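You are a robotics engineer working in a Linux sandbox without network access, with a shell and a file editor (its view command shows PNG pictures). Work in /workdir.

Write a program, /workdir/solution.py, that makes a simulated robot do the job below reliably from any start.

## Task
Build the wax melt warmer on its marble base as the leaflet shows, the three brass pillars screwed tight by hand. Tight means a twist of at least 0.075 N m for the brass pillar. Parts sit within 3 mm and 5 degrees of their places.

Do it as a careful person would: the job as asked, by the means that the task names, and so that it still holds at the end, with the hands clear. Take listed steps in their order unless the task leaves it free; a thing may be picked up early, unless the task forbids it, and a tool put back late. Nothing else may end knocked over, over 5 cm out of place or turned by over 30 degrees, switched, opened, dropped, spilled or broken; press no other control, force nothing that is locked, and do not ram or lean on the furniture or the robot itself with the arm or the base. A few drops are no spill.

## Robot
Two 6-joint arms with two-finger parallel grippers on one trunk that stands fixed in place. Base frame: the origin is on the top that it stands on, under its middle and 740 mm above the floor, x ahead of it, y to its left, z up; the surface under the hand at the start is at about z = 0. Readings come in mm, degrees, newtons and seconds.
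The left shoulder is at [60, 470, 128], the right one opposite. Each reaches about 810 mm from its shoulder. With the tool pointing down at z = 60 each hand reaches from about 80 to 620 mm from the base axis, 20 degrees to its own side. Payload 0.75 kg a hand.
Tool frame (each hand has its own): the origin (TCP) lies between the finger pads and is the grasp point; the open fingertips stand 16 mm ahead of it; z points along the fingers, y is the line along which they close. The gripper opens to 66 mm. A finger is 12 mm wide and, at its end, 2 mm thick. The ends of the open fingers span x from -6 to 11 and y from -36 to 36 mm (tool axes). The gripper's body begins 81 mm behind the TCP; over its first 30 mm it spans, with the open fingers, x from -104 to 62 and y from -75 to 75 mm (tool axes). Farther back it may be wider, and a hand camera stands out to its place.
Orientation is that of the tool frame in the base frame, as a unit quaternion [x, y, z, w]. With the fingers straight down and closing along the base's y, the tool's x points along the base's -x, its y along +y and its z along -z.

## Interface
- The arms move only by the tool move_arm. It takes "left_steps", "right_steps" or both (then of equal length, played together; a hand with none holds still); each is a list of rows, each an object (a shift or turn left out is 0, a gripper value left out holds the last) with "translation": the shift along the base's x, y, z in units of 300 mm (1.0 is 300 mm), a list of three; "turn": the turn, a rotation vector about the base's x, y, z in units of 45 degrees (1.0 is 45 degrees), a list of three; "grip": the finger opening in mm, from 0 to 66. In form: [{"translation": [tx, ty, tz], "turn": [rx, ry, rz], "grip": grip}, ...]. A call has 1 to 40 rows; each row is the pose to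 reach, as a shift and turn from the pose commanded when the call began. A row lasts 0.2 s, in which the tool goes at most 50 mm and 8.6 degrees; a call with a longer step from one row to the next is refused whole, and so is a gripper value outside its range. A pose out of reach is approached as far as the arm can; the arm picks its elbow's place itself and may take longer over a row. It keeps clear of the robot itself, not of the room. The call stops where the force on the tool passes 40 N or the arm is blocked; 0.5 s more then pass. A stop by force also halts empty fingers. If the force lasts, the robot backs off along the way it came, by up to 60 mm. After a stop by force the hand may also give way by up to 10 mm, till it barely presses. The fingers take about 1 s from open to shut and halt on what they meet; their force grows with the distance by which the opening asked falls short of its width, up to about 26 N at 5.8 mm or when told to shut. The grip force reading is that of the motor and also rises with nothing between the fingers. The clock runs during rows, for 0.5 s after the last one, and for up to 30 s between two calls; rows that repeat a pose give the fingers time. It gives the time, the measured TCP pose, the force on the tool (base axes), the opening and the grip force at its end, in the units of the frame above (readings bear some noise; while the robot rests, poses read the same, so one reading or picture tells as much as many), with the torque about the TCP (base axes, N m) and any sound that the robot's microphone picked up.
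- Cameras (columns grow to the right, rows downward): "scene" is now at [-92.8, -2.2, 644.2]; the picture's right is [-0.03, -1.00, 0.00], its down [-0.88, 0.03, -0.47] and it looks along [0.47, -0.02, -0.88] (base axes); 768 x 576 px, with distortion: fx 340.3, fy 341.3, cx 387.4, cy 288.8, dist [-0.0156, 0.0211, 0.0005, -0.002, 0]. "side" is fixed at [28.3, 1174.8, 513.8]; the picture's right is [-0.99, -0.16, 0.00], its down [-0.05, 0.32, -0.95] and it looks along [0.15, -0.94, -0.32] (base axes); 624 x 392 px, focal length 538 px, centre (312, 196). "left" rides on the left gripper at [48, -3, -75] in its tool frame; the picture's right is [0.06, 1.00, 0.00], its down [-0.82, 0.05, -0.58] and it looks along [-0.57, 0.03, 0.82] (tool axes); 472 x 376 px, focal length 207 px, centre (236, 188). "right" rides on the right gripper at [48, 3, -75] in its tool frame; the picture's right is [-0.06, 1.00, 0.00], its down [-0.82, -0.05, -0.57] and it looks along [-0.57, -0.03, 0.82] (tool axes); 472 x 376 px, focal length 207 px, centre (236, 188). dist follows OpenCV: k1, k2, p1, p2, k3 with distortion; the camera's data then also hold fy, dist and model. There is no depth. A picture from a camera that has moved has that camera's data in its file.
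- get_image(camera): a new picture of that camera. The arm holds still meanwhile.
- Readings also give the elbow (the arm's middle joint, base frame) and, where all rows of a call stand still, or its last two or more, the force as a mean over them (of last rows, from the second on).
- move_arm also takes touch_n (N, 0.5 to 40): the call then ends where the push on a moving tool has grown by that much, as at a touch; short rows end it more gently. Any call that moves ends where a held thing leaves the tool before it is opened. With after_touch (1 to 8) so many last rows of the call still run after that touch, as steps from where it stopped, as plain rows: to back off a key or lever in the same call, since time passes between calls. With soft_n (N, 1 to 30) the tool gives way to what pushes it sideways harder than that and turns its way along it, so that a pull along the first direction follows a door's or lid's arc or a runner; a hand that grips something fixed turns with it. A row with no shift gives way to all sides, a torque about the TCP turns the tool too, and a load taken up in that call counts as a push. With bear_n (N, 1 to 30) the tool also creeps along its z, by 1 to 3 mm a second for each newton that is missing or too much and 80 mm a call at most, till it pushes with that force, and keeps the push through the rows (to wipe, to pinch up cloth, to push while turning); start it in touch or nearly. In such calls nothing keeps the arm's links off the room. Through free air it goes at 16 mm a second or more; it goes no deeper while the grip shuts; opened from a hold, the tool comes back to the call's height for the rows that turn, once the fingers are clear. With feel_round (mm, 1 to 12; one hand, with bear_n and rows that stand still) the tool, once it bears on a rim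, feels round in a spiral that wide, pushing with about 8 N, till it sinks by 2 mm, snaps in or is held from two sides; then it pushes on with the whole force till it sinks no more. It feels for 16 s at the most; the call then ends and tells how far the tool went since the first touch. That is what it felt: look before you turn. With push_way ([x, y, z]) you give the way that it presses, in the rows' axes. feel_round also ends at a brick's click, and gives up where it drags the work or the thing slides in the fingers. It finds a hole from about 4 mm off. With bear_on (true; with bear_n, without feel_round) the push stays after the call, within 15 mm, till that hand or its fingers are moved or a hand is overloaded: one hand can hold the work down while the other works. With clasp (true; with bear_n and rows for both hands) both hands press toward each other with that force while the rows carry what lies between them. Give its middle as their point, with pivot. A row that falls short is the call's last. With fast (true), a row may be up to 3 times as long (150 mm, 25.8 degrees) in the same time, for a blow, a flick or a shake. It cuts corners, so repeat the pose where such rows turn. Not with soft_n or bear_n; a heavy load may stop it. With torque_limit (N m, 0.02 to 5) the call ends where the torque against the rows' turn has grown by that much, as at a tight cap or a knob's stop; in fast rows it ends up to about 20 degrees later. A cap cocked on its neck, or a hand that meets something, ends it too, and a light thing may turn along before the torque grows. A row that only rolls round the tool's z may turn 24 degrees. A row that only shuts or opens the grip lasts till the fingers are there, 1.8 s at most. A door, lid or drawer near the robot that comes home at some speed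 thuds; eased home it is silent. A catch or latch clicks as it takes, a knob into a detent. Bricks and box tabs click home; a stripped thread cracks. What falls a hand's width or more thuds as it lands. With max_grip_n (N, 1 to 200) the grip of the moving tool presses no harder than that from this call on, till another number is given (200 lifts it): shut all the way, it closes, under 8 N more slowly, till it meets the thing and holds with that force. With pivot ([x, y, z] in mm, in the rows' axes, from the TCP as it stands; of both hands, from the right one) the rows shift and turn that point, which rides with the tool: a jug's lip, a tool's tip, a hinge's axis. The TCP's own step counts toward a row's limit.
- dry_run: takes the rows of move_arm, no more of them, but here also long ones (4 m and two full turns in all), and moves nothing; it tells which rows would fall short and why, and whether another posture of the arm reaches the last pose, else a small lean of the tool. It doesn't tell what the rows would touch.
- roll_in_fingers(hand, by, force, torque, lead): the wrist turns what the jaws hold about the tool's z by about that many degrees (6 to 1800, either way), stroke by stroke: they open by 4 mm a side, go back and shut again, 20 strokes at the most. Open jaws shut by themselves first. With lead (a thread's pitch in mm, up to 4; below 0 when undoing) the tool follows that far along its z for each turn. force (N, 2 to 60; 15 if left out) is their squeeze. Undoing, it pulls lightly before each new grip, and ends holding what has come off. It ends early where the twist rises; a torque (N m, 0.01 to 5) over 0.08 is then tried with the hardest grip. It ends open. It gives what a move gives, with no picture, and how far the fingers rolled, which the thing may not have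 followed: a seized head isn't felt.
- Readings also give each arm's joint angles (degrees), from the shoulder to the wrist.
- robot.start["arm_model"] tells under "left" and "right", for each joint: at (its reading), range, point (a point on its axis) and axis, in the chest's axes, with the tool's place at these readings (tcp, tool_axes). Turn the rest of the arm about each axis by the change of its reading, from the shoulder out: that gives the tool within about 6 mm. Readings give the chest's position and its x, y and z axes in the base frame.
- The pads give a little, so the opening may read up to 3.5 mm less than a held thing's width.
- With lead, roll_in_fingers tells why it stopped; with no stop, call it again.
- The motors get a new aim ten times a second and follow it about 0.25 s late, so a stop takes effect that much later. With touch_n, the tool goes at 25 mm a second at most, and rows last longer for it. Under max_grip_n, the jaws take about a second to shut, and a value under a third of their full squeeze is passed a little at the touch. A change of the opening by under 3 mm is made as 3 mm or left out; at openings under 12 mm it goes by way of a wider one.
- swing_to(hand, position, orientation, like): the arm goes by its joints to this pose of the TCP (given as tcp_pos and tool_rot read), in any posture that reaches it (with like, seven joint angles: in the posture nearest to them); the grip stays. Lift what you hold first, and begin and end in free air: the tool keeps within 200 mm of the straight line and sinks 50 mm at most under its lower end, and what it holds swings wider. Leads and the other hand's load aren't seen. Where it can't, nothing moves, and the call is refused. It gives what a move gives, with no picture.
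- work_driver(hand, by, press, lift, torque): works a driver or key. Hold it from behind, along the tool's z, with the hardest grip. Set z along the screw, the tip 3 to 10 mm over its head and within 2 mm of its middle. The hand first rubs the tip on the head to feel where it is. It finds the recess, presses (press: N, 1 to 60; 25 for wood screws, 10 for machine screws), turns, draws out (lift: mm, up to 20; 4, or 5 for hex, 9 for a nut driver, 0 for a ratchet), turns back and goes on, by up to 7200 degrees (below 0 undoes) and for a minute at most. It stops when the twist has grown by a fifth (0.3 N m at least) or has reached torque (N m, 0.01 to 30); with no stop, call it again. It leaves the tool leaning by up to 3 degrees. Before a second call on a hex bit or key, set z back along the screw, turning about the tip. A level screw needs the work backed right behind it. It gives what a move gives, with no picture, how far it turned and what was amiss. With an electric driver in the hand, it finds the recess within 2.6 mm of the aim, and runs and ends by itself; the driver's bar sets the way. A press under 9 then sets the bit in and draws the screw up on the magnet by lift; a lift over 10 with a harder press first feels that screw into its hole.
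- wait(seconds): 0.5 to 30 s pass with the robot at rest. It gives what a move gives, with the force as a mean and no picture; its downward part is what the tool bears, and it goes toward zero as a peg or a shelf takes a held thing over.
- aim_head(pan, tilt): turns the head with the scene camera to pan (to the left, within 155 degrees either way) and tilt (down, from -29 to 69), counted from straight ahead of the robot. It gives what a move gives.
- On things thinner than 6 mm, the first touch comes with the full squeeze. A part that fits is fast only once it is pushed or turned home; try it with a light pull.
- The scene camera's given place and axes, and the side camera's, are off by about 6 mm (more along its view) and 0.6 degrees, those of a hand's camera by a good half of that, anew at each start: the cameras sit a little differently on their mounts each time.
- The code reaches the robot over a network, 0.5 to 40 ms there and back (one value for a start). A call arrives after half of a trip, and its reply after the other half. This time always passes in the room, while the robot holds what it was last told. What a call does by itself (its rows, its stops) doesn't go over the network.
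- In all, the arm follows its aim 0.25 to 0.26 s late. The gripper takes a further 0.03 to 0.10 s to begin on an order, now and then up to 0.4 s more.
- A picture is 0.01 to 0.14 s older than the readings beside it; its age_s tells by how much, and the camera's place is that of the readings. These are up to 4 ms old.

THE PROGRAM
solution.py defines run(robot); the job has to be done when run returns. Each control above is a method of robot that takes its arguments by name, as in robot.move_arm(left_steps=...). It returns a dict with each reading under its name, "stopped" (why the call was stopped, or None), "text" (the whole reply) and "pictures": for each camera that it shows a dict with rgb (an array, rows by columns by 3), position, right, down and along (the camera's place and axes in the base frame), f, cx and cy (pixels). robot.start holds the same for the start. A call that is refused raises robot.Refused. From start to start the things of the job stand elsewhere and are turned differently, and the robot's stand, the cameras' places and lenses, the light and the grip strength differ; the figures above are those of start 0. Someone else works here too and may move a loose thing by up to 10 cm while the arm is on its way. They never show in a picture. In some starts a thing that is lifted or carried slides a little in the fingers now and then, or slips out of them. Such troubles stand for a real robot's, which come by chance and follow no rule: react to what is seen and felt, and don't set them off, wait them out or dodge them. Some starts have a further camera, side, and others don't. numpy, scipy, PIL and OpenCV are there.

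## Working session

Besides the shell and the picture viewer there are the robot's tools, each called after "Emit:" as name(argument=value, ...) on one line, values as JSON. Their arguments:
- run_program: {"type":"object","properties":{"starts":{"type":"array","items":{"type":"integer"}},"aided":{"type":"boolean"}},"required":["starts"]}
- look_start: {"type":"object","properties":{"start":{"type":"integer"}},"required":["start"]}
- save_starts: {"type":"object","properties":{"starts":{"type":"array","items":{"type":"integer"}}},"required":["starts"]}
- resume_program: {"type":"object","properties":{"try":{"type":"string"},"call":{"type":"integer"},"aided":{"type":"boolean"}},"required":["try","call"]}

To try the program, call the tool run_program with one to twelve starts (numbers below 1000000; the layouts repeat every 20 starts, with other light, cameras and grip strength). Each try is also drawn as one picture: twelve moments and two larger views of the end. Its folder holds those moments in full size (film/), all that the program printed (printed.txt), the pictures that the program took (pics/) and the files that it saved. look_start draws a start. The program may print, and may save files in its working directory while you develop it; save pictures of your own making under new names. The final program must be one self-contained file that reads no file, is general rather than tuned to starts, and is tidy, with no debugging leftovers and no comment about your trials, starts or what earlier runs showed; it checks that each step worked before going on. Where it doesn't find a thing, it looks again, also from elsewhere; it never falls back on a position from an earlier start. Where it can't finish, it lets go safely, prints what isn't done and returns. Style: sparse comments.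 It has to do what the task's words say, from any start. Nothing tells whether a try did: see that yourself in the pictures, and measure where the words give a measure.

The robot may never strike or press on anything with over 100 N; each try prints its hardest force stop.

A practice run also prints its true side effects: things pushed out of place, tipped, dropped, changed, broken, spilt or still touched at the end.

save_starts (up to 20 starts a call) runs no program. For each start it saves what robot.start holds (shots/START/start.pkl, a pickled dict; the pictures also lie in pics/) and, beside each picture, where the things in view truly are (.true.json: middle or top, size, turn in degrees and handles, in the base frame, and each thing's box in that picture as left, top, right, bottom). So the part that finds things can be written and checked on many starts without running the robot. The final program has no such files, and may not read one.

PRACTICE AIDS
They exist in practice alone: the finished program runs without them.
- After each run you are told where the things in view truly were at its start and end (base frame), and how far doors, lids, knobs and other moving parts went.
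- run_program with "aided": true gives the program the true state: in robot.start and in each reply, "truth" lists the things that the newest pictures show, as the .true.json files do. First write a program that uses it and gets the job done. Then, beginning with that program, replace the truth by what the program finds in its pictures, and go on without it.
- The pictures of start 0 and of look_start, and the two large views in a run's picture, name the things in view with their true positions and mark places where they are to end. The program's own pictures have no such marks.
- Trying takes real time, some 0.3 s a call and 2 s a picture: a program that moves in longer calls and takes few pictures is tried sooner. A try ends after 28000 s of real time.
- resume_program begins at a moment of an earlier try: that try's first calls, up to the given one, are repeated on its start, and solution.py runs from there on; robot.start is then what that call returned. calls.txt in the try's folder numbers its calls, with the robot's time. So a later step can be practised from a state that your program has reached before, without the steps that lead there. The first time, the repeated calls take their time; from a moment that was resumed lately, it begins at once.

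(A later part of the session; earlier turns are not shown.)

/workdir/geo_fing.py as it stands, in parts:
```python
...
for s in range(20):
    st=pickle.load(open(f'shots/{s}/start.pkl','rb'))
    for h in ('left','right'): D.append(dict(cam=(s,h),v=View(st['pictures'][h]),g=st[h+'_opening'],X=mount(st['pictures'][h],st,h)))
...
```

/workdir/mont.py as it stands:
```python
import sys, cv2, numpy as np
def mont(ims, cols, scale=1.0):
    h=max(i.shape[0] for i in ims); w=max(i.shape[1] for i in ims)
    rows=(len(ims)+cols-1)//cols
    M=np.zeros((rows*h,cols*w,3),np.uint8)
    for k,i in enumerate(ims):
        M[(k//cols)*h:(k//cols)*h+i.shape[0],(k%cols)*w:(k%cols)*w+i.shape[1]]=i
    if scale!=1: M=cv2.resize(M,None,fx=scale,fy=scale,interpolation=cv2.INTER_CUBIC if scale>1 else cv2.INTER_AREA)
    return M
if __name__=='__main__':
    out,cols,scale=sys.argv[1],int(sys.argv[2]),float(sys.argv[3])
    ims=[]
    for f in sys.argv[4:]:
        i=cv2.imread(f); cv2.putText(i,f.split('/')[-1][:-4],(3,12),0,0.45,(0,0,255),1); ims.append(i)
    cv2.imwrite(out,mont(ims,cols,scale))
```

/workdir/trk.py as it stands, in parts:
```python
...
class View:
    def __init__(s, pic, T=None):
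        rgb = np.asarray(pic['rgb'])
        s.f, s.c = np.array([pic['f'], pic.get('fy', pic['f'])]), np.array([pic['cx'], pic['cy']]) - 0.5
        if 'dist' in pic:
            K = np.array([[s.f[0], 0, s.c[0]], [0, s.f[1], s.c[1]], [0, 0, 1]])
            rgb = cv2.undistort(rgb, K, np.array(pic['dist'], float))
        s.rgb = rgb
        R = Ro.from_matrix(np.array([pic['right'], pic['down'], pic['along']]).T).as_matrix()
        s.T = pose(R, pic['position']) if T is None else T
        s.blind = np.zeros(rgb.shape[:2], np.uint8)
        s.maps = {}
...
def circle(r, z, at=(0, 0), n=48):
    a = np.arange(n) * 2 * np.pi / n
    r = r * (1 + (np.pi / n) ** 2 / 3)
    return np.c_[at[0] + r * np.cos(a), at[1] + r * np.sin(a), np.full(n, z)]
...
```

View /workdir/start0/pics/000_scene.png

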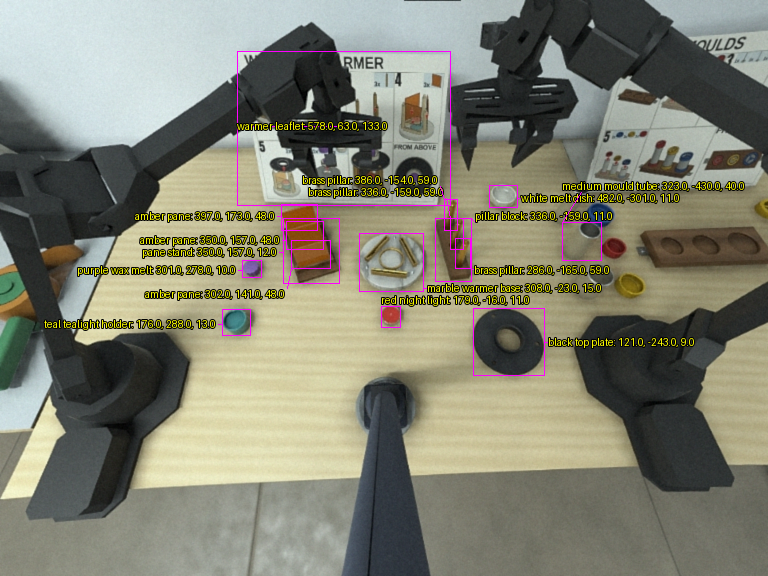

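```bash
cd /workdir && ls runs/002_start0 runs/002_start0/pics | head -80; cat exp1.py; cat shots/0/pics/000_scene.true.json | head -c 3500
```

```text
runs/002_start0:
calls.txt
film
film.png
pics
printed.txt
solution.py

runs/002_start0/pics:
000_left.json
000_left.png
000_right.json
000_right.png
000_scene.json
000_scene.png
000_side.json
000_side.png
003_left.json
003_left.png
006_left.json
006_left.png
008_left.json
008_left.png
010_left.json
010_left.png
012_left.json
012_left.png
015_left.json
015_left.png
018_left.json
018_left.png
020_left.json
020_left.png
024_left.json
024_left.png
028_left.json
028_left.png
031_right.json
031_right.png
034_right.json
034_right.png
036_right.json
036_right.png
041_right.json
041_right.png
045_scene.json
045_scene.png
import pickle
LOG=[]
class Arm:
    def __init__(s, robot, h):
        s.r=robot; s.h=h
        s.sh=np.array([60,470 if h=='left' else -470,128.2])
        s.T=pose(DOWN,np.array(robot.start[h+'_tcp_pos'],float))
        s.T[:3,:3]=Ro.from_quat(robot.start[h+'_tool_rot']).as_matrix()
    def go(s,p,R=None,grip=None,step=30,hold=2,tag='',**k):
        p=np.array(p,float); R=s.T[:3,:3] if R is None else R
        q,dd=ik(s.sh,pose(R,p))
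        assert dd<600,(p,dd)
        d=p-s.T[:3,3]; w=rotvec(R@s.T[:3,:3].T)
        n=int(max(1,np.ceil(np.linalg.norm(d)/step),np.ceil(np.linalg.norm(w)/8)))
        rows=[dict(translation=list(d*(i+1)/n/300),turn=list(w*(i+1)/n/45)) for i in range(n)]
        if grip is not None:
            for r in rows: r['grip']=grip
        rows+= [rows[-1]]*hold
        o=s.r.move_arm(**{s.h+'_steps':rows},**k)
        s.T=pose(R,p); s.note(o,tag)
        return o
    def note(s,o,tag):
        s.M=pose(Ro.from_quat(o[s.h+'_tool_rot']).as_matrix(),o[s.h+'_tcp_pos']); s.o=o
        LOG.append(dict(h=s.h,tag=tag,cmd=s.T.copy(),M=s.M,o={k:v for k,v in o.items() if k not in('pictures',)}))
    def pic(s,tag=''):
        o=s.r.get_image(camera=s.h)
        LOG.append(dict(h=s.h,tag=tag,cmd=s.T.copy(),M=s.M,o={k:v for k,v in s.o.items() if k not in('pictures',)},pic=o['pictures'][s.h],truth=o.get('truth')))
def run(robot):
    L=Arm(robot,'left'); R=Arm(robot,'right')
    tr={t['name']:t for t in robot.start['truth']}
    b=np.array(tr['marble warmer base']['centre']); b[2]=0
    R.go([200,-380,250],DOWN)
    for A,O in ((L,R),(R,L)):
        az=np.degrees(np.arctan2(b[1]-A.sh[1],b[0]-A.sh[0]))
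        u=rz(az)@np.array([1.,0,0]); v=rz(az)@np.array([0,1.,0])
        c=b-u*15+UP*150
        A.go(c-u*20+UP*20,rz(az)@DOWN)
        A.go(c,rz(az)@DOWN)
        for k in range(3): A.note(robot.wait(seconds=1),'wait')
        if A is L:
            for ax in (UP,u,v):
                for t in [2,4,6,8,10,12,14,16,14,12,10,8,6,4,2,0,-2,-4,-6,-8,-6,-4,-2,0]:
                    A.go(c+ax*t,tag='step')
            for t in [1,2,3,4,3,2,1,0,-1,-2,-1,0]:
                A.go(c,rz(az+t)@DOWN,tag='roll')
            for t in [1,2,3,4,3,2,1,0,-1,-2,-1,0]:
                A.go(c,rz(az)@ry(t)@DOWN,tag='pitch')
        for yaw in (0,-60,-120,-60,0,60,120,60):
            A.go(c,rz(az+yaw)@DOWN); A.pic('base')
        A.go(c,rz(az)@DOWN)
        for dz,du,dv in ((-40,0,0),(-80,0,0),(-80,20,0),(-80,-20,0),(-40,-50,0),(0,-100,0),(0,-100,60),(0,-100,-60),(60,-100,0)):
            A.go(c+UP*dz+u*du+v*dv); A.pic('base')
        for t in (15,30):
            A.go(c-u*30,rz(az)@ry(-t)@DOWN); A.pic('base')
        A.go(c-u*30,rz(az)@DOWN)
        for g in (40,20,10,0,66):
            A.go(c-u*30,grip=g,hold=6); A.pic('grip')
        A.go([200,np.sign(A.sh[1])*350,250],DOWN)
    pickle.dump(LOG,open('log.pkl','wb'))
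{"time_s": 0.0, "things": [{"name": "marble warmer base", "centre": [308.0, -23.0, 15.0], "size": [140.0, 140.0, 30.0], "yaw": -100.0, "tilt": 0, "foot_top_z": [0.0, 30.0], "box": [359, 233, 423, 291]}, {"name": "teal tealight holder", "centre": [176.0, 288.0, 13.0], "size": [46.0, 46.0, 26.0], "yaw": 151.0, "tilt": 0, "foot_top_z": [0.0, 26.0], "box": [222, 309, 250, 335]}, {"name": "red night light", "centre": [179.0, -16.0, 11.0], "size": [38.0, 38.0, 21.0], "yaw": -87.0, "tilt": 0, "foot_top_z": [0.0, 21.0], "box": [381, 306, 400, 327]}, {"name": "amber pane", "centre": [302.0, 141.0, 48.0], "size": [68.0, 3.0, 76.0], "yaw": -72.0, "tilt": 0, "foot_top_z": [10.0, 86.0], "box": [291, 240, 330, 268]}, {"name": "amber pane", "centre": [350.0, 157.0, 48.0], "size": [68.0, 3.0, 76.0], "yaw": -72.0, "tilt": 0, "foot_top_z": [10.0, 86.0], "box": [286, 221, 323, 249]}, {"name": "amber pane", "centre": [397.0, 173.0, 48.0], "size": [68.0, 3.0, 76.0], "yaw": -72.0, "tilt": 0, "foot_top_z": [10.0, 86.0], "box": [281, 204, 317, 230]}, {"name": "black top plate", "centre": [121.0, -243.0, 9.0], "size": [135.0, 136.0, 17.0], "yaw": -70.0, "tilt": 0, "foot_top_z": [0.0, 17.0], "box": [473, 308, 544, 375]}, {"name": "white melt dish", "centre": [482.0, -301.0, 11.0], "size": [60.0, 60.0, 22.0], "yaw": -11.0, "tilt": 0, "foot_top_z": [0.0, 23.0], "box": [489, 185, 517, 207]}, {"name": "purple wax melt", "centre": [301.0, 278.0, 10.0], "size": [33.0, 33.0, 20.0], "yaw": 155.0, "tilt": 0, "foot_top_z": [0.0, 20.0], "box": [242, 260, 261, 277]}, {"name": "brass pillar", "centre": [286.0, -165.0, 59.0], "size": [14.0, 14.0, 105.0], "yaw": -84.0, "tilt": 0, "foot_top_z": [6.0, 111.0], "box": [455, 238, 470, 268]}, {"name": "brass pillar", "centre": [336.0, -159.0, 59.0], "size": [14.0, 14.0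, 105.0], "yaw": -84.0, "tilt": 0, "foot_top_z": [6.0, 111.0], "box": [450, 218, 463, 249]}, {"name": "brass pillar", "centre": [386.0, -154.0, 59.0], "size": [14.0, 14.0, 105.0], "yaw": -84.0, "tilt": 0, "foot_top_z": [6.0, 111.0], "box": [444, 199, 457, 230]}, {"name": "pane stand", "centre": [350.0, 157.0, 12.0], "size": [90.0, 150.0, 24.0], "yaw": -72.0, "tilt": 0, "foot_top_z": [0.0, 24.0], "box": [283, 218, 339, 283]}, {"name": "warmer leaflet", "centre": [578.0, 63.0, 133.0], "size": [420.0, 193.0, 265.0], "yaw": -94.0, "tilt": 0, "foot_top_z": [0.0, 265.0], "box": [237, 51, 450, 205]}, {"name": "pillar block", "centre": [336.0, -159.0, 11.0], "size": [42.0, 150.0, 22.0], "yaw": -84.0, "tilt": 0, "foot_top_z": [0.0, 22.0], "box": [435, 218, 471, 281]}, {"name": "medium mould tube", "centre": [323.0, -430.0, 40.0], "size": [43.0, 43.0, 80.0], "yaw": -90.0, "tilt": 0, "foot_top_z": [0.0, 80.0], "box": [562, 222, 601, 260]}]}
```

```bash
cd /workdir && python -c "
import cv2,glob
from mont import mont
ims=[]
for f in sorted(glob.glob('runs/002_start0/pics/0[0-4][0-9]_[lr]*.png'))[2:]:
    i=cv2.imread(f)[::-1,::-1].copy(); cv2.putText(i,f.split('/')[-1][:-4],(3,12),0,0.45,(0,0,255),1); ims.append(i)
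cv2.imwrite('v/a.png',mont(ims,4))
"; cat runs/002_start0/calls.txt | head -60
```

```text
1 2.4 s move_arm
2 4.7 s move_arm
3 4.7 s get_image
4 6.4 s move_arm
5 6.4 s get_image
6 8.0 s move_arm
7 8.0 s get_image
8 9.7 s move_arm
9 9.7 s get_image
10 11.0 s move_arm
11 11.0 s get_image
12 12.8 s move_arm
13 12.8 s get_image
14 14.8 s move_arm
15 16.5 s move_arm
16 16.5 s get_image
17 17.8 s move_arm
18 17.8 s get_image
19 19.7 s move_arm
20 21.8 s move_arm
21 21.8 s get_image
22 23.7 s move_arm
23 24.8 s move_arm
24 24.8 s get_image
25 27.1 s move_arm
26 29.4 s move_arm
27 29.4 s get_image
28 31.6 s move_arm
29 31.6 s get_image
30 32.9 s move_arm
31 32.9 s get_image
32 35.4 s move_arm
33 37.9 s move_arm
34 39.6 s move_arm
35 39.6 s get_image
36 41.3 s move_arm
37 44.2 s move_arm
38 44.2 s get_image
```

View /workdir/v/a.png

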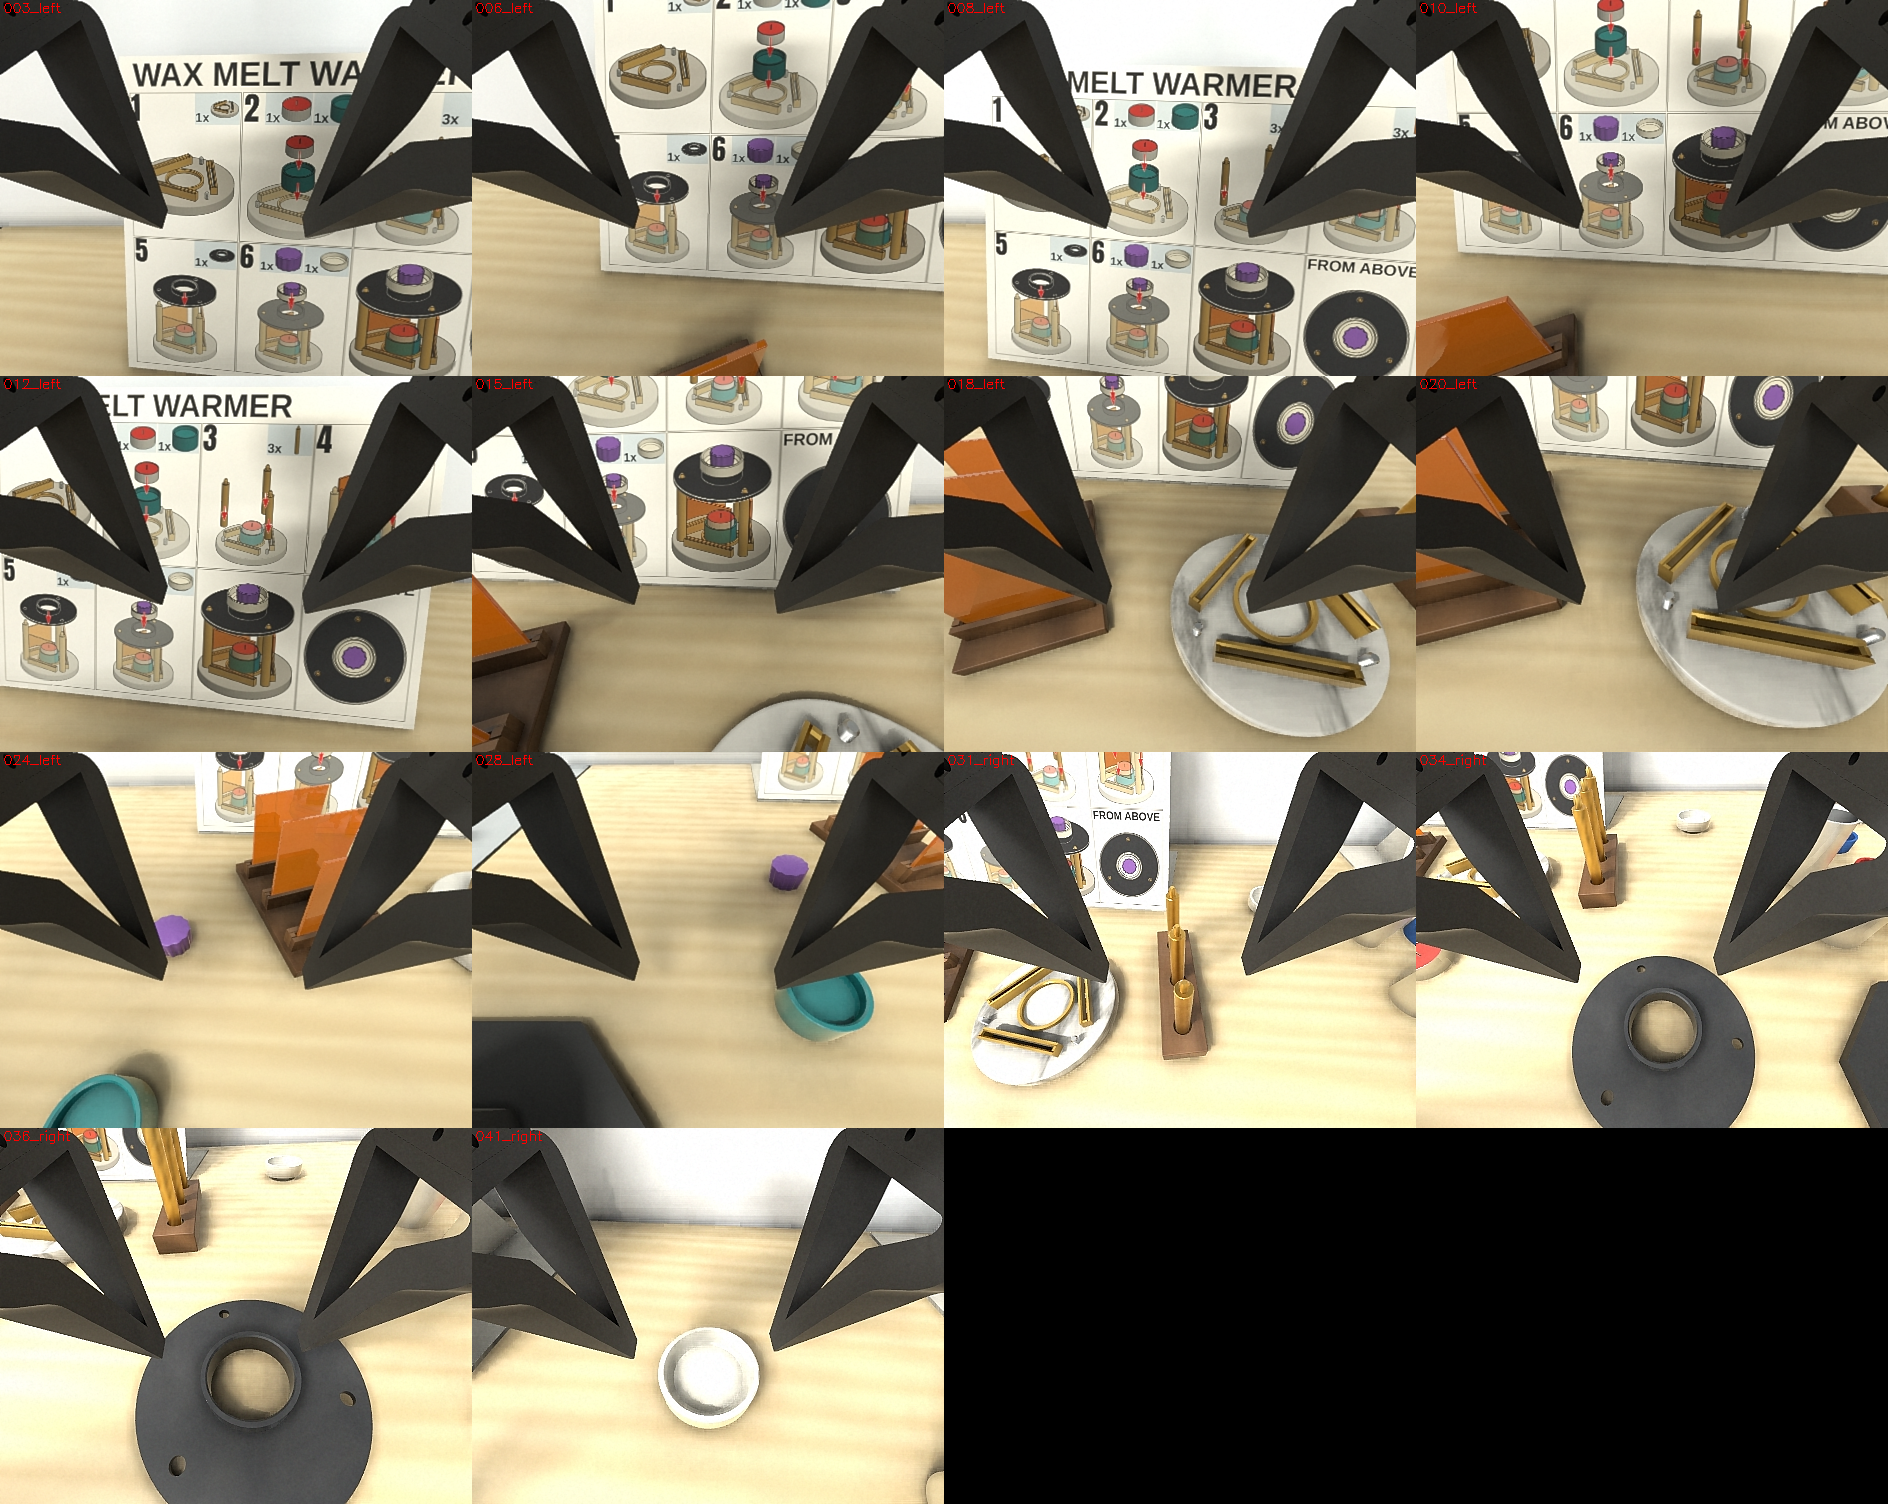

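```bash
cd /workdir && python -c "
import cv2,glob
from mont import mont
a=cv2.imread('runs/002_start0/pics/000_side.png'); b=cv2.imread('runs/002_start0/pics/000_scene.png')
cv2.imwrite('v/a.png',mont([cv2.resize(a,None,fx=2,fy=2,interpolation=cv2.INTER_CUBIC)],1))
"; ls runs/003_start0/film; ls shots/*/pics/*side.png | wc -l
```

```text
00_0s.png
01_16s.png
02_33s.png
03_49s.png
04_66s.png
05_83s.png
06_105s.png
07_123s.png
08_146s.png
09_174s.png
10_203s.png
11_233s.png
20
```

View /workdir/v/a.png

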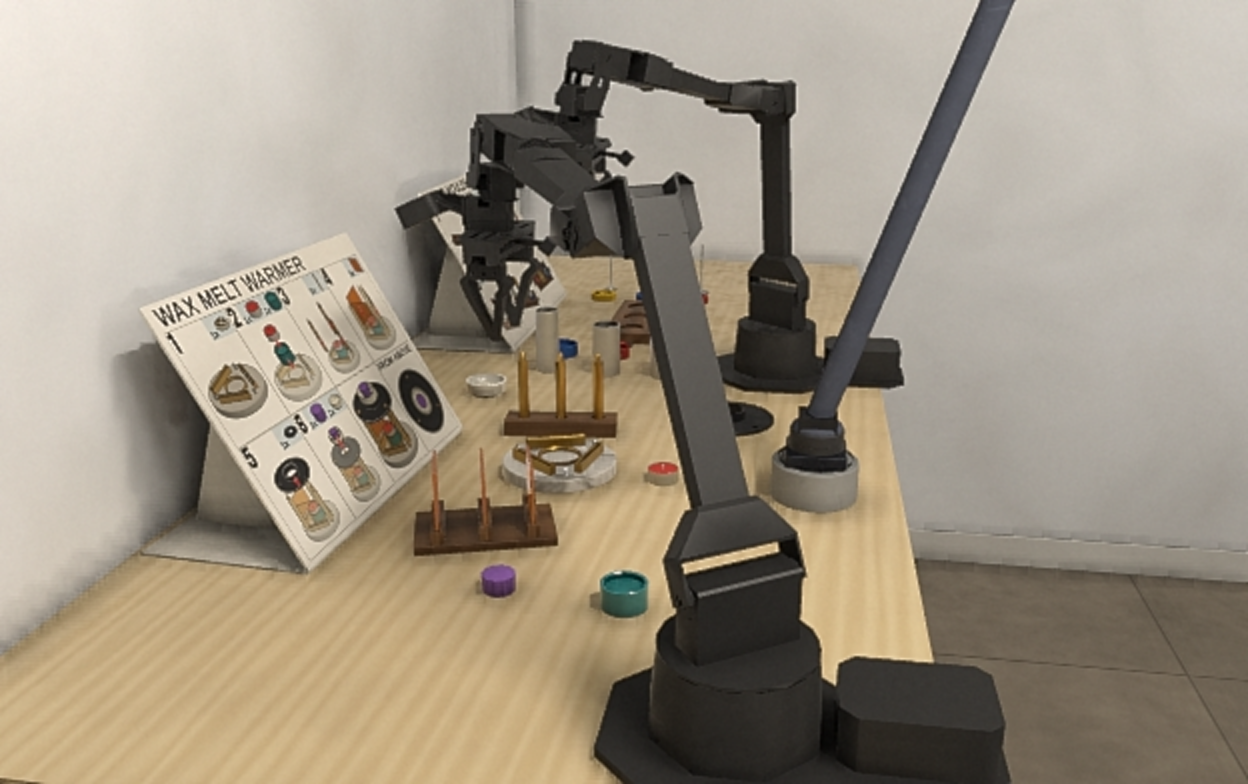

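View /workdir/runs/003_start0/film.png

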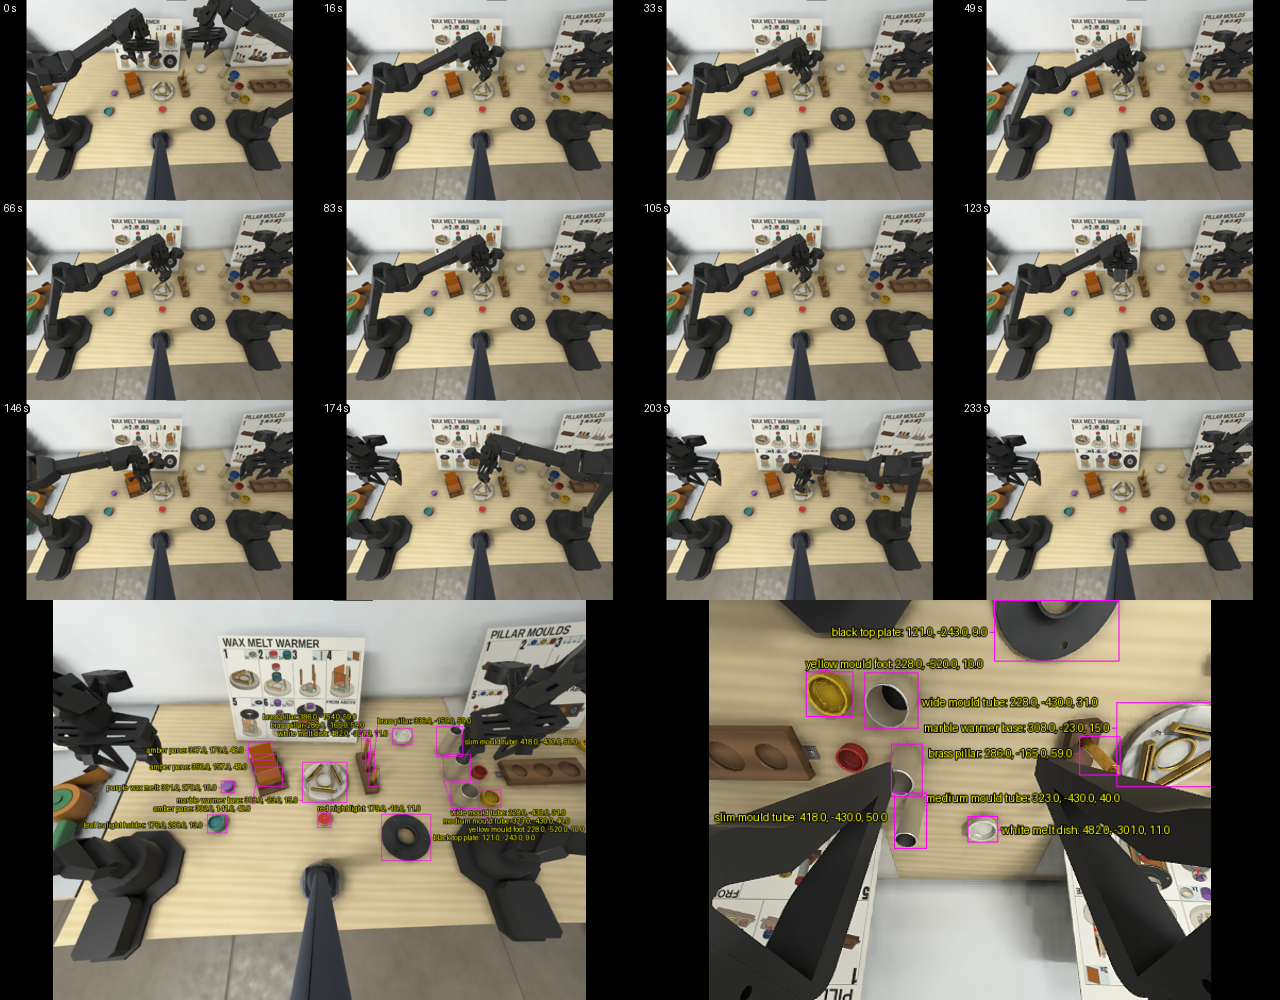

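```bash
cd /workdir && mkdir -p old && cp -r src old/ && mv exp*.py lag*.py old/ && cp trk.py geo_base.py geo_fing.py kinfit.py old/
cat > src/a_kin.py <<'EOF'
import cv2
import numpy as np
from scipy.ndimage import map_coordinates
from scipy.optimize import least_squares
from scipy.spatial import ConvexHull
from scipy.spatial.transform import Rotation

# Lengths are in mm, angles in degrees, poses are 4x4 matrices in the robot's base frame.

UP = np.array([0.0, 0.0, 1.0])
DOWN = np.diag([-1.0, 1.0, -1.0])
UPPER, FORE, HAND, CRANK = 305.85, 300.0, 199.7, 11.23
REACH = 599.0
norm = np.linalg.norm


def rot(v):
    return cv2.Rodrigues(np.radians(np.array(v, float)))[0]


def rotvec(R):
    return np.degrees(cv2.Rodrigues(np.ascontiguousarray(R))[0][:, 0])


def rz(a):
    return rot([0, 0, a])


def ry(a):
    return rot([0, a, 0])


def pose(R, p):
    T = np.eye(4)
    T[:3, :3], T[:3, 3] = R, p
    return T


def flat(x, y, z=0.0, yaw=0.0):
    return pose(rz(yaw), [x, y, z])


def inv(T):
    return pose(T[:3, :3].T, -T[:3, :3].T @ T[:3, 3])


def apply(T, P):
    return np.asarray(P, float) @ T[:3, :3].T + T[:3, 3]


def gap(A, B):
    """Shift and turn, in base axes, that take pose A to pose B."""
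    return np.r_[B[:3, 3] - A[:3, 3], rotvec(B[:3, :3] @ A[:3, :3].T)]


def nudge(T, d):
    return pose(rot(d[3:6]) @ T[:3, :3], T[:3, 3] + d[:3])


def raised(T, dz):
    return flat(0, 0, dz) @ T


def wrap(a, period=360.0):
    return (a + period / 2) % period - period / 2


def heading(v):
    return np.degrees(np.arctan2(v[1], v[0]))


def lean(T):
    return np.degrees(np.arccos(min(1.0, abs(T[2, 2]))))


def fk(shoulder, q):
    A = rz(q[0])
    p = shoulder + A @ ry(q[1] + CRANK)[:, 2] * UPPER
    A = A @ ry(q[1] + q[2])
    p = p + A[:, 2] * FORE
    A = A @ rz(q[3]) @ ry(q[4]) @ rz(q[5])
    return pose(A, p + A[:, 2] * HAND)


def stretch(shoulder, T):
    return norm(T[:3, 3] - T[:3, 2] * HAND - shoulder)


def ik(shoulder, T):
    w = T[:3, 3] - T[:3, 2] * HAND - shoulder
    bend = np.arccos(np.clip((w @ w - UPPER ** 2 - FORE ** 2) / (2 * UPPER * FORE), -1, 1))
    lift = heading([UPPER + FORE * np.cos(bend), FORE * np.sin(bend)])
    q0, q1, q2 = heading(w), heading([w[2], norm(w[:2])]) - lift - CRANK, np.degrees(bend) + CRANK
    W = (rz(q0) @ ry(q1 + q2)).T @ T[:3, :3]
    return np.array([q0, q1, q2, heading(W[:, 2]), heading([W[2, 2], norm(W[:2, 2])]), heading([-W[2, 0], W[2, 1]])])


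def jacobian(shoulder, q):
    T = fk(shoulder, q)
    return np.array([gap(T, fk(shoulder, q + d)) for d in np.eye(6) * 0.02]).T / 0.02
EOF
cat > src/b_vision.py <<'EOF'


# ---- Vision: outlines of known shapes are fitted to colour edges ----

# Weights of red, green and blue (each over the brightness) and of the log brightness.
TINTS = dict(brass=(0, 1, -1, 0), marble=(0, -1, 1, 0), teal=(-1, 1, 0, 0), red=(1, -1, 0, 0),
             purple=(0.3, -1, 0.7, 0), amber=(0.8, -0.4, -0.4, 0), wood=(1, -1, 0, -0.4),
             black=(0, 0, 0, -0.6), white=(-0.5, -0.7, 1.2, 0))


class View:
    def __init__(self, picture, T=None):
        self.rgb = np.asarray(picture["rgb"])
        self.f = np.array([picture["f"], picture.get("fy", picture["f"])])
        self.c = np.array([picture["cx"], picture["cy"]]) - 0.5
        if picture.get("dist") is not None:
            K = np.array([[self.f[0], 0, self.c[0]], [0, self.f[1], self.c[1]], [0, 0, 1]])
            self.rgb = cv2.undistort(self.rgb, K, np.array(picture["dist"], float))
        axes = np.array([picture["right"], picture["down"], picture["along"]]).T
        self.T = pose(rot(rotvec(axes)), picture["position"]) if T is None else T
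        self.solids = []
        self.maps = {}

    def tint(self, name, blur=0.0):
        if (name, blur) not in self.maps:
            if blur:
                m = cv2.GaussianBlur(self.tint(name), (0, 0), blur)
            else:
                x = cv2.GaussianBlur(self.rgb.astype(np.float32), (0, 0), 0.6)
                y = x.mean(2) + 12
                m = x @ np.float32(TINTS[name][:3]) / y + np.log(y) * TINTS[name][3]
            self.maps[name, blur] = m
        return self.maps[name, blur]

    def pixels(self, P):
        C = apply(inv(self.T), P)
        return C[..., :2] / np.maximum(C[..., 2:], 1) * self.f + self.c

    def framed(self, uv):
        return ((uv > 3) & (uv < np.array(self.rgb.shape[1::-1]) - 4)).all(-1)

    def hidden(self, P, solids):
        """Which points lie behind one of these convex pieces, given as (piece, pose)."""
        out = np.zeros(len(P), bool)
        clear = 1 - 2.5 / norm(P - self.T[:3, 3], axis=1)
        for piece, T in solids:
            W = inv(T)
            eye = apply(W, self.T[:3, 3])
            rate = (apply(W, P) - eye) @ piece.planes[:, :3].T
            t = (piece.halo - piece.planes @ np.r_[eye, 1]) / np.where(rate == 0, 1e-9, rate)
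            enter = np.where(rate < 0, t, 0).max(1)
            out |= enter < np.minimum(np.where(rate >= 0, t, 1).min(1), clear)
        return out


class Piece:
    """The convex hull of some points; its outline counts above a height and where it lies within another's."""

    def __init__(self, points, tint=None, sign=1, solid=True, above=-1e9, within=None, halo=0.5):
        self.P, self.tint, self.sign, self.above, self.within, self.halo = points, tint, sign, above, within, halo
        self.planes = np.unique(ConvexHull(points).equations.round(4), axis=0) if solid else None


def lathe(*profile, at=(0, 0), n=48):
    a = np.arange(n) * 2 * np.pi / n
    unit = np.c_[np.cos(a), np.sin(a)] * (1 + (np.pi / n) ** 2 / 3)
    return np.vstack([np.c_[unit * r + at, np.full(n, z)] for r, z in profile])


def box(xs, ys, zs):
    return np.array([[x, y, z] for x in xs for y in ys for z in zs], float)


def solids(model, T):
    return [(piece, T) for piece in model if piece.planes is not None]


def sample(image, uv):
    return map_coordinates(image, [uv[..., 1].ravel(), uv[..., 0].ravel()], order=1, mode="nearest").reshape(uv.shape[:-1])


def silhouette(view, P):
    uv = view.pixels(P)
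    k = cv2.convexHull(uv.astype(np.float32), returnPoints=False)[:, 0]
    side = np.roll(uv[k], -1, 0) - uv[k]
    length = norm(side, axis=1) + 1e-9
    return k, uv[k], length, side[:, ::-1] * [1, -1] / length[:, None]


def outline(view, model, T, spacing=3.0, masked=True):
    """For each piece: points of its visible outline (in the thing's frame) and their normals in the picture."""
    out = []
    for piece in model:
        if not piece.tint:
            continue
        world = apply(T, piece.P)
        k, _, length, normal = silhouette(view, world)
        ends = np.r_[0, np.cumsum(length)]
        along = np.arange(spacing / 2, ends[-1], max(spacing, ends[-1] / 800))
        i = np.searchsorted(ends, along) - 1
        depth = np.maximum(apply(inv(view.T), world[k])[:, 2], 1)
        a = (along - ends[i]) / length[i]
        a = (a * depth[i] / (a * depth[i] + (1 - a) * np.roll(depth, -1)[i]))[:, None]
        P = piece.P[k[i]] * (1 - a) + piece.P[np.roll(k, -1)[i]] * a
        world = apply(T, P)
        uv = view.pixels(world)
        ok = (P[:, 2] > piece.above) & ~view.hidden(world, [s for s in solids(model, T) if s[0] is not piece])
        if masked:
            ok &= view.framed(uv) & ~view.hidden(world, view.solids)
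        if piece.within is not None:
            _, corner, _, out_of = silhouette(view, apply(T, piece.within))
            ok &= (uv @ out_of.T - (corner * out_of).sum(1)).max(1) < 0
        if ok.any():
            out.append((piece, P[ok], normal[i[ok]] * piece.sign))
    return out


def edges(view, tint, uv, normal, reach):
    """Offset along each normal, and strength, of the nearest fall in this tint."""
    t = np.arange(-reach - 1.5, reach + 1.6, 0.5)
    line = uv[:, None] + t[:, None] * normal[:, None]
    across = (normal[:, ::-1] * [1, -1])[:, None]
    profile = sum(sample(view.tint(tint), line + s * across) for s in (-1, 0, 1)) / 3
    fall = profile[:, :-4] - profile[:, 4:]
    before, here, after, t = fall[:, :-2], fall[:, 1:-1], fall[:, 2:], t[3:-3]
    peaks = np.where((here >= before) & (here > after), np.maximum(here, 0), 0)
    best = np.arange(len(uv)), np.argmax(np.sqrt(peaks) * (1 - 0.5 * (t / reach) ** 2), 1)
    a, b, c = before[best], here[best], after[best]
    return t[best[1]] + 0.25 * np.clip((a - c) / np.minimum(a - 2 * b + c, -1e-6), -1, 1), peaks[best]


def search(view, model, T, radius, step, yaws=(0,), blur=1.5):
    """The best place for the outline among level shifts and turns of T, and its score."""
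    g = np.arange(-round(radius / step), round(radius / step) + 1) * step
    shifts = np.array([[x, y, 0] for x in g for y in g if np.hypot(x, y) <= radius + step / 2])
    best = (-1.0, T)
    for yaw in yaws:
        turned = nudge(T, [0, 0, 0, 0, 0, yaw])
        total, count = np.zeros(len(shifts)), 1
        for piece, P, normal in outline(view, model, turned, 5, masked=False):
            uv = view.pixels(apply(turned, P) + shifts[:, None])
            m = view.tint(piece.tint, blur)
            fall = sample(m, uv - normal * blur) - sample(m, uv + normal * blur)
            total += (np.clip(fall / 0.15, -0.5, 1) * view.framed(uv)).sum(1)
            count += len(P)
        i = np.argmax(total)
        if total[i] / count > best[0]:
            best = (total[i] / count, nudge(turned, np.r_[shifts[i], 0, 0, 0]))
    return best


def fit(view, model, T, sigma, reaches=(6, 4, 3, 2, 2)):
    """Refine a pose (sigma: its doubt in its own axes). Gives it, the share of the outline that matches, and the count."""
    x, prior = np.zeros(7), np.diag(np.r_[sigma, 0.3] ** -2.0)

    def moved(x):
        return T @ pose(rot(x[3:6]), x[:3])

    for reach in reaches:
        found = [(P, n * p.sign, n) + edges(view, p.tint, view.pixels(apply(moved(x), P)), n, reach)
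                 for p, P, n in outline(view, model, moved(x))]
        if not found:
            return T, 0.0, 0
        P, _, normal, offset, strength = (np.concatenate(column) for column in zip(*found))

        def across(x):
            return (view.pixels(apply(moved(x), P)) * normal).sum(1) + x[6]

        target = across(x) - x[6] + offset
        J = np.array([across(x + d) - across(x) for d in np.eye(7) * 0.02]).T / 0.02
        for _ in range(3):
            miss = across(x) - target
            weight = np.clip(strength / 0.1, 0, 1) * (strength > 0.03) / (1 + (miss / (0.25 * reach)) ** 2) ** 2
            x = x - np.linalg.solve(J.T @ (J * weight[:, None]) + prior, J.T @ (weight * miss) + prior @ x)
    good = (strength > 0.03) & (abs(across(x) - target) < 1.2)
    return moved(x), good.mean(), good.sum()
EOF
cat > src/c_models.py <<'EOF'


# ---- The things, each with its origin in the middle of its underside ----

DECK, SLOT_R, STUD_R = 18.0, 39.0, 56.0
RING_TOP, RING_FLOOR = lathe((24.6, 23.2)), lathe((23.6, DECK))
BASE = ([Piece(box((SLOT_R - 4.5, SLOT_R + 4.5), (-37, 37), (DECK, 30)) @ rz(a).T, "brass") for a in (60, 180, 300)]
        + [Piece(lathe((26.75, DECK), (26.75, 23.2)), "brass", halo=-1.5),
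           Piece(lathe((70, 0), (70, DECK - 1.3), (68.7, DECK)), "marble", halo=-1.5)])
BARE_BASE = BASE + [Piece(RING_TOP, "brass", -1, False, within=RING_FLOOR)]
FINGER = np.array([[17.09, 21.69, -31.04], [7.7, 0.66, 15.85], [-1.62, -0.07, 13.88], [-22.1, 5.66, -42.42],
                   [19, 45, -50], [19, 45, -66], [-30, 8, -66], [-30, 45, -66]])


def fingers(opening, halo=0.8):
    return [Piece((FINGER + [0, opening / 2, 0]) * [1, side, 1], "black", above=-29, halo=halo) for side in (1, -1)]
EOF
cat > src/d_arm.py <<'EOF'


# ---- Arms ----

MOUNTS = dict(left=pose(rot([-28.08, -26.47, 83.62]), [47.75, -2.9, -75.21]),
              right=pose(rot([-26.84, -28.56, 90.19]), [48.01, 3.11, -75.19]))


class Arm:
    """An arm whose joint offsets and camera mount are measured, and whose joint friction is fed forward."""

    def __init__(self, robot, side):
        self.robot, self.side = robot, side
        self.sign = 1 if side == "left" else -1
        self.shoulder = np.array([60.0, 470.0 * self.sign, 128.0])
        self.offset, self.mount = np.zeros(6), MOUNTS[side]
        self.width = np.array([0.34, 1.0, 0.8, 0.2, 0.35, 0.3])
        self.slack, self.way = np.zeros(6), np.zeros(6)
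        self.read(robot.start)

    def read(self, reply):
        q = np.array(reply[self.side + "_joint angles"])[[0, 1, 3, 4, 5, 6]]
        q = q * ([-1, 1, 1, -1, 1, -1] if self.side == "left" else 1)
        J = jacobian(self.shoulder, q)[:3]
        miss = reply[self.side + "_tcp_pos"] - fk(self.shoulder, q)[:3, 3]
        self.q = q + J.T @ np.linalg.solve(J @ J.T + np.eye(3), miss)
        self.opening = reply[self.side + "_opening"]
        self.reply = reply

    @property
    def T(self):
        return fk(self.shoulder, self.q + self.offset)

    def azimuth(self, p):
        return heading(p[:2] - self.shoulder[:2])

    def aim(self, p, yaw=0.0, tilt=0.0):
        """The tool at p, turned by yaw from the arm's own direction and tilted to point away from the shoulder."""
        return pose(rz(self.azimuth(p)) @ ry(-tilt) @ rz(yaw) @ DOWN, p)

    def reaches(self, T, margin=0.0):
        q = ik(self.shoulder, T)
        return (150 < stretch(self.shoulder, T) < REACH - margin and q[1] > -65 and q[2] < 155
                and abs(q[3]) < 100 and 10 < q[4] < 122 and abs(q[5]) < 165)

    def eased(self, T):
        """T, tilted outward as far as is needed to reach it."""
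        axis = rz(self.azimuth(T[:3, 3]))[:, 1]
        for tilt in range(0, 70):
            E = nudge(T, np.r_[0, 0, 0, -tilt * axis])
            if stretch(self.shoulder, E) < REACH and ik(self.shoulder, E)[4] < 120:
                break
        return E

    def polar(self, T):
        p, a = T[:3, 3], self.azimuth(T[:3, 3])
        return np.r_[norm(p[:2] - self.shoulder[:2]), a, p[2], rotvec(rz(-a) @ T[:3, :3] @ DOWN)]

    def path(self, start, goal, speed):
        a, b = self.polar(start), self.polar(goal)
        length = max(norm(goal[:3, 3] - start[:3, 3]), norm(b[3:] - a[3:]) * 3.5)
        n = int(max(2, np.ceil(length / speed * 7.5), min(6, np.sqrt(length) * 1.3)))
        t = np.arange(1, n + 1) / n
        return [pose(rz(w[1]) @ rot(w[3:]) @ DOWN, np.r_[self.shoulder[:2], w[2]] + rz(w[1])[:, 0] * w[0])
                for w in a + np.outer(t * t * (3 - 2 * t), b - a)]

    def band(self, q):
        """Middle and half width of each joint's dead band between command and rest."""
        load = np.sin(np.radians(q[1] + CRANK)) + 0.55 * np.sin(np.radians(q[1] + q[2]))
        return np.array([0, -0.9 * load, 0, 0, 0, 0]), self.width * [1, 0.9 + abs(load), 1, 1, 1, 1] / 2

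    def send(self, commands, hold=2, grip=None, **options):
        """Play joint commands as rows; the first one stands for what is commanded now."""
        poses = [fk(self.shoulder, commands[0])]
        for a, b in zip(commands, commands[1:]):
            step = gap(fk(self.shoulder, a), fk(self.shoulder, b))
            n = int(max(norm(step[:3]) / 45, norm(step[3:]) / 7.5)) + 1
            poses += [fk(self.shoulder, a + (b - a) * (i + 1) / n) for i in range(n)]
        poses += poses[-1:] * hold
        while len(poses) > 1:
            steps = [gap(poses[0], T) for T in poses[1:41]]
            n = next((i for i, d in enumerate(steps) if norm(d[3:]) > 75), len(steps))
            rows = [dict(translation=list(d[:3] / 300), turn=list(d[3:] / 45)) for d in steps[:n]]
            if grip is not None:
                rows[0]["grip"] = float(grip)
            self.read(self.robot.move_arm(**{self.side + "_steps": rows}, **options))
            if self.reply["stopped"]:
                return False
            poses = poses[n:]
        return True

    def move(self, *goals, speed=150, **options):
        start, poses = self.T, []
        for goal in goals:
            poses += self.path(start, goal, speed)
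            start = goal
        aim, slack, way = self.q.copy(), self.slack, self.way.copy()
        run, commands = np.zeros(6), [self.q + self.band(self.q)[0] + slack]
        for T in poses:
            q = ik(self.shoulder, T) - self.offset
            middle, half = self.band(q)
            go, sense = abs(q - aim) > 0.04, np.sign(q - aim)
            run[go & (sense != way)] = 0
            run[go] += abs(q - aim)[go]
            way[go], aim[go] = sense[go], q[go]
            slack = np.where(go, way * half, slack)
            commands.append(aim + middle + slack)
        done = self.send(commands, **options)
        middle, half = self.band(self.q)
        slid = (run > 0) & (run - (aim - self.q) * way > 0.06)
        self.slack, self.way = np.where(slid, way * half, np.clip(commands[-1] - middle - self.q, -half, half)), way
        return done

    def grip(self, opening, **options):
        self.send([self.q], hold=3, grip=opening, **options)

    def look(self):
        view = View(self.robot.get_image(camera=self.side)["pictures"][self.side], self.T @ self.mount)
        view.solids = solids(fingers(self.opening), self.T)
        return view

    def find_mount(self, picture):
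        """The open fingers in the hand's picture tell where its camera sits."""
        view, model = View(picture, self.mount), fingers(self.opening)
        _, T = max((search(view, model, flat(0, 0, z), 8, 1, blur=3) for z in range(-8, 9, 2)), key=lambda r: r[0])
        T, share, _ = fit(view, model, T, [4, 4, 4, 0.4, 0.4, 0.4], (8, 6, 4, 3, 2, 2))
        self.mount = inv(T) @ self.mount
        return share
EOF
rm src/kin.py
cat > build.sh <<'EOF'
#!/bin/sh
cd /workdir
cat src/*.py > core.py
cat core.py "$@" > solution.py
EOF
chmod +x build.sh; ./build.sh /dev/null
cat > dev.py <<'EOF'
from core import *
import pickle, json, glob, time
from mont import mont
np.set_printoptions(suppress=True,linewidth=200,precision=2)
def draw(view, items, k=3, crop=True, pad=15, flip=True, label=None):
    im = cv2.resize(view.rgb[..., ::-1], None, fx=k, fy=k, interpolation=cv2.INTER_CUBIC)
    U=[]
    for model,T in items:
        for p,P,n in outline(view, model, T):
            for u in view.pixels(apply(T,P)):
                cv2.circle(im, tuple(((u + .5) * k - .5).round().astype(int).tolist()), 1 if k>1.5 else 0, (255, 0, 0) if p.tint not in('black','teal','purple') else (0,0,255), -1); U.append(u)
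    if crop and U:
        U=np.array(U); a=(np.maximum((U.min(0)-pad)*k,0)).astype(int); b=((U.max(0)+pad)*k).astype(int)
        im=im[a[1]:b[1],a[0]:b[0]]
    im=np.ascontiguousarray(im[::-1, ::-1] if flip else im)
    if label: cv2.putText(im,label,(3,12),0,0.45,(0,0,255),1)
    return im
class Fake:
    def __init__(s,st): s.start=st
def start(s): return pickle.load(open(f'shots/{s}/start.pkl','rb'))
def truth(s):
    out=[]
    for f in glob.glob(f'shots/{s}/pics/000_*.true.json'):
        for t in json.load(open(f))['things']:
            if not any(o['name']==t['name'] and o['centre']==t['centre'] for o in out): out.append(t)
    return out
EOF
cat > t1.py <<'EOF'
from dev import *
ims=[]
for s in range(20):
    st=start(s)
    for h in ('left','right'):
        a=Arm(Fake(st),h); t=time.time(); sh=a.find_mount(st['pictures'][h])
        print(s,h,round(sh,2),gap(MOUNTS[h],a.mount),round(time.time()-t,2))
        if s in (0,3,7):
            v=View(st['pictures'][h],a.mount); m=fingers(66)
            for p in m: p.above=-100
            ims.append(draw(v,[(m,np.eye(4))],k=1.3,crop=False))
cv2.imwrite('v/a.png',mont(ims,3))
EOF
python t1.py
```

```text
0 left 0.8 [-0.68 -1.01  1.52 -0.06 -0.66 -0.07] 0.12
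0 right 0.66 [ 1.85 -1.68  0.59  0.22 -0.15 -0.1 ] 0.12
1 left 0.68 [-0.03 -1.7   2.21 -0.2  -0.27  0.3 ] 0.13
1 right 0.69 [ 5.46 -3.36 -3.43  0.24 -0.19  0.04] 0.12
2 left 0.66 [ 3.15 -0.64  1.46  0.07 -0.1   0.05] 0.12
2 right 0.64 [ 4.84 -0.13  2.45 -0.   -0.2   0.07] 0.12
3 left 0.8 [-0.19  0.45  5.7  -0.04 -0.41 -0.03] 0.13
3 right 0.78 [ 1.49 -1.2   3.14  0.07 -0.23  0.01] 0.12
4 left 0.64 [ 1.55 -2.87  0.58 -0.08 -0.25  0.06] 0.12
4 right 0.68 [ 1.47  2.    2.39  0.08 -0.32 -0.43] 0.07
5 left 0.82 [-1.94 -0.91  5.57  0.01 -0.51 -0.15] 0.07
5 right 0.67 [ 1.88  1.01  3.47 -0.12 -0.21  0.07] 0.08
6 left 0.64 [ 4.19 -0.36  1.46 -0.07 -0.19  0.08] 0.07
6 right 0.72 [ 3.93 -2.82  0.95 -0.06 -0.01  0.29] 0.08
7 left 0.62 [ 4.69  0.77  0.65 -0.29 -0.15  0.21] 0.11
7 right 0.94 [-3.74 -1.16  1.29  0.13 -0.43  0.19] 0.1
8 left 0.65 [ 1.89 -0.23  2.86  0.16 -0.22 -0.03] 0.11
8 right 0.84 [-5.56  1.93  5.86 -0.15 -0.44  0.08] 0.1
9 left 0.95 [-4.83  1.93  3.55 -0.26 -0.68  0.08] 0.1
9 right 0.68 [ 5.03 -0.83  0.11  0.07 -0.06 -0.04] 0.1
10 left 0.93 [-2.45 -2.14  3.4  -0.1  -0.61 -0.02] 0.1
10 right 0.71 [ 1.03  1.33  7.38  0.03 -0.25  0.02] 0.1
11 left 0.75 [ 0.59  1.1   2.59  0.04 -0.3  -0.13] 0.1
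11 right 0.81 [-2.68  1.87  6.11  0.02 -0.44 -0.32] 0.11
12 left 0.85 [-4.74 -1.26  5.55  0.01 -0.41 -0.27] 0.11
12 right 0.78 [-0.39  4.33  3.28 -0.   -0.23 -0.15] 0.11
13 left 0.69 [-0.79 -2.71  4.47 -0.12 -0.26 -0.03] 0.11
13 right 0.7 [-0.4   2.33  2.15  0.2  -0.24 -0.4 ] 0.1
14 left 0.71 [ 0.4  -1.28  2.45  0.01 -0.32 -0.07] 0.11
14 right 0.79 [ 2.09 -0.99  2.75  0.03 -0.28  0.28] 0.1
15 left 0.72 [ 4.74  0.97 -2.18  0.06 -0.   -0.18] 0.13
15 right 0.71 [ 2.22 -1.87 -0.51 -0.01 -0.13  0.42] 0.12
16 left 0.7 [ 0.8  -0.05  2.26 -0.19 -0.11  0.07] 0.1
16 right 0.77 [-3.06  1.22  0.55 -0.04 -0.48 -0.1 ] 0.1
17 left 0.64 [ 5.6   1.16 -2.34 -0.13 -0.17  0.11] 0.1
17 right 0.65 [ 1.92 -1.94 -1.83  0.01 -0.27 -0.16] 0.1
18 left 0.8 [-3.25  0.91  6.99 -0.09 -0.47  0.14] 0.11
18 right 0.86 [-0.31 -0.11  0.89  0.03 -0.36 -0.04] 0.1
19 left 0.78 [ 0.06  0.01  5.6  -0.27 -0.4   0.23] 0.1
19 right 0.57 [ 2.46 -0.1  -1.04 -0.05 -0.21  0.14] 0.1
```

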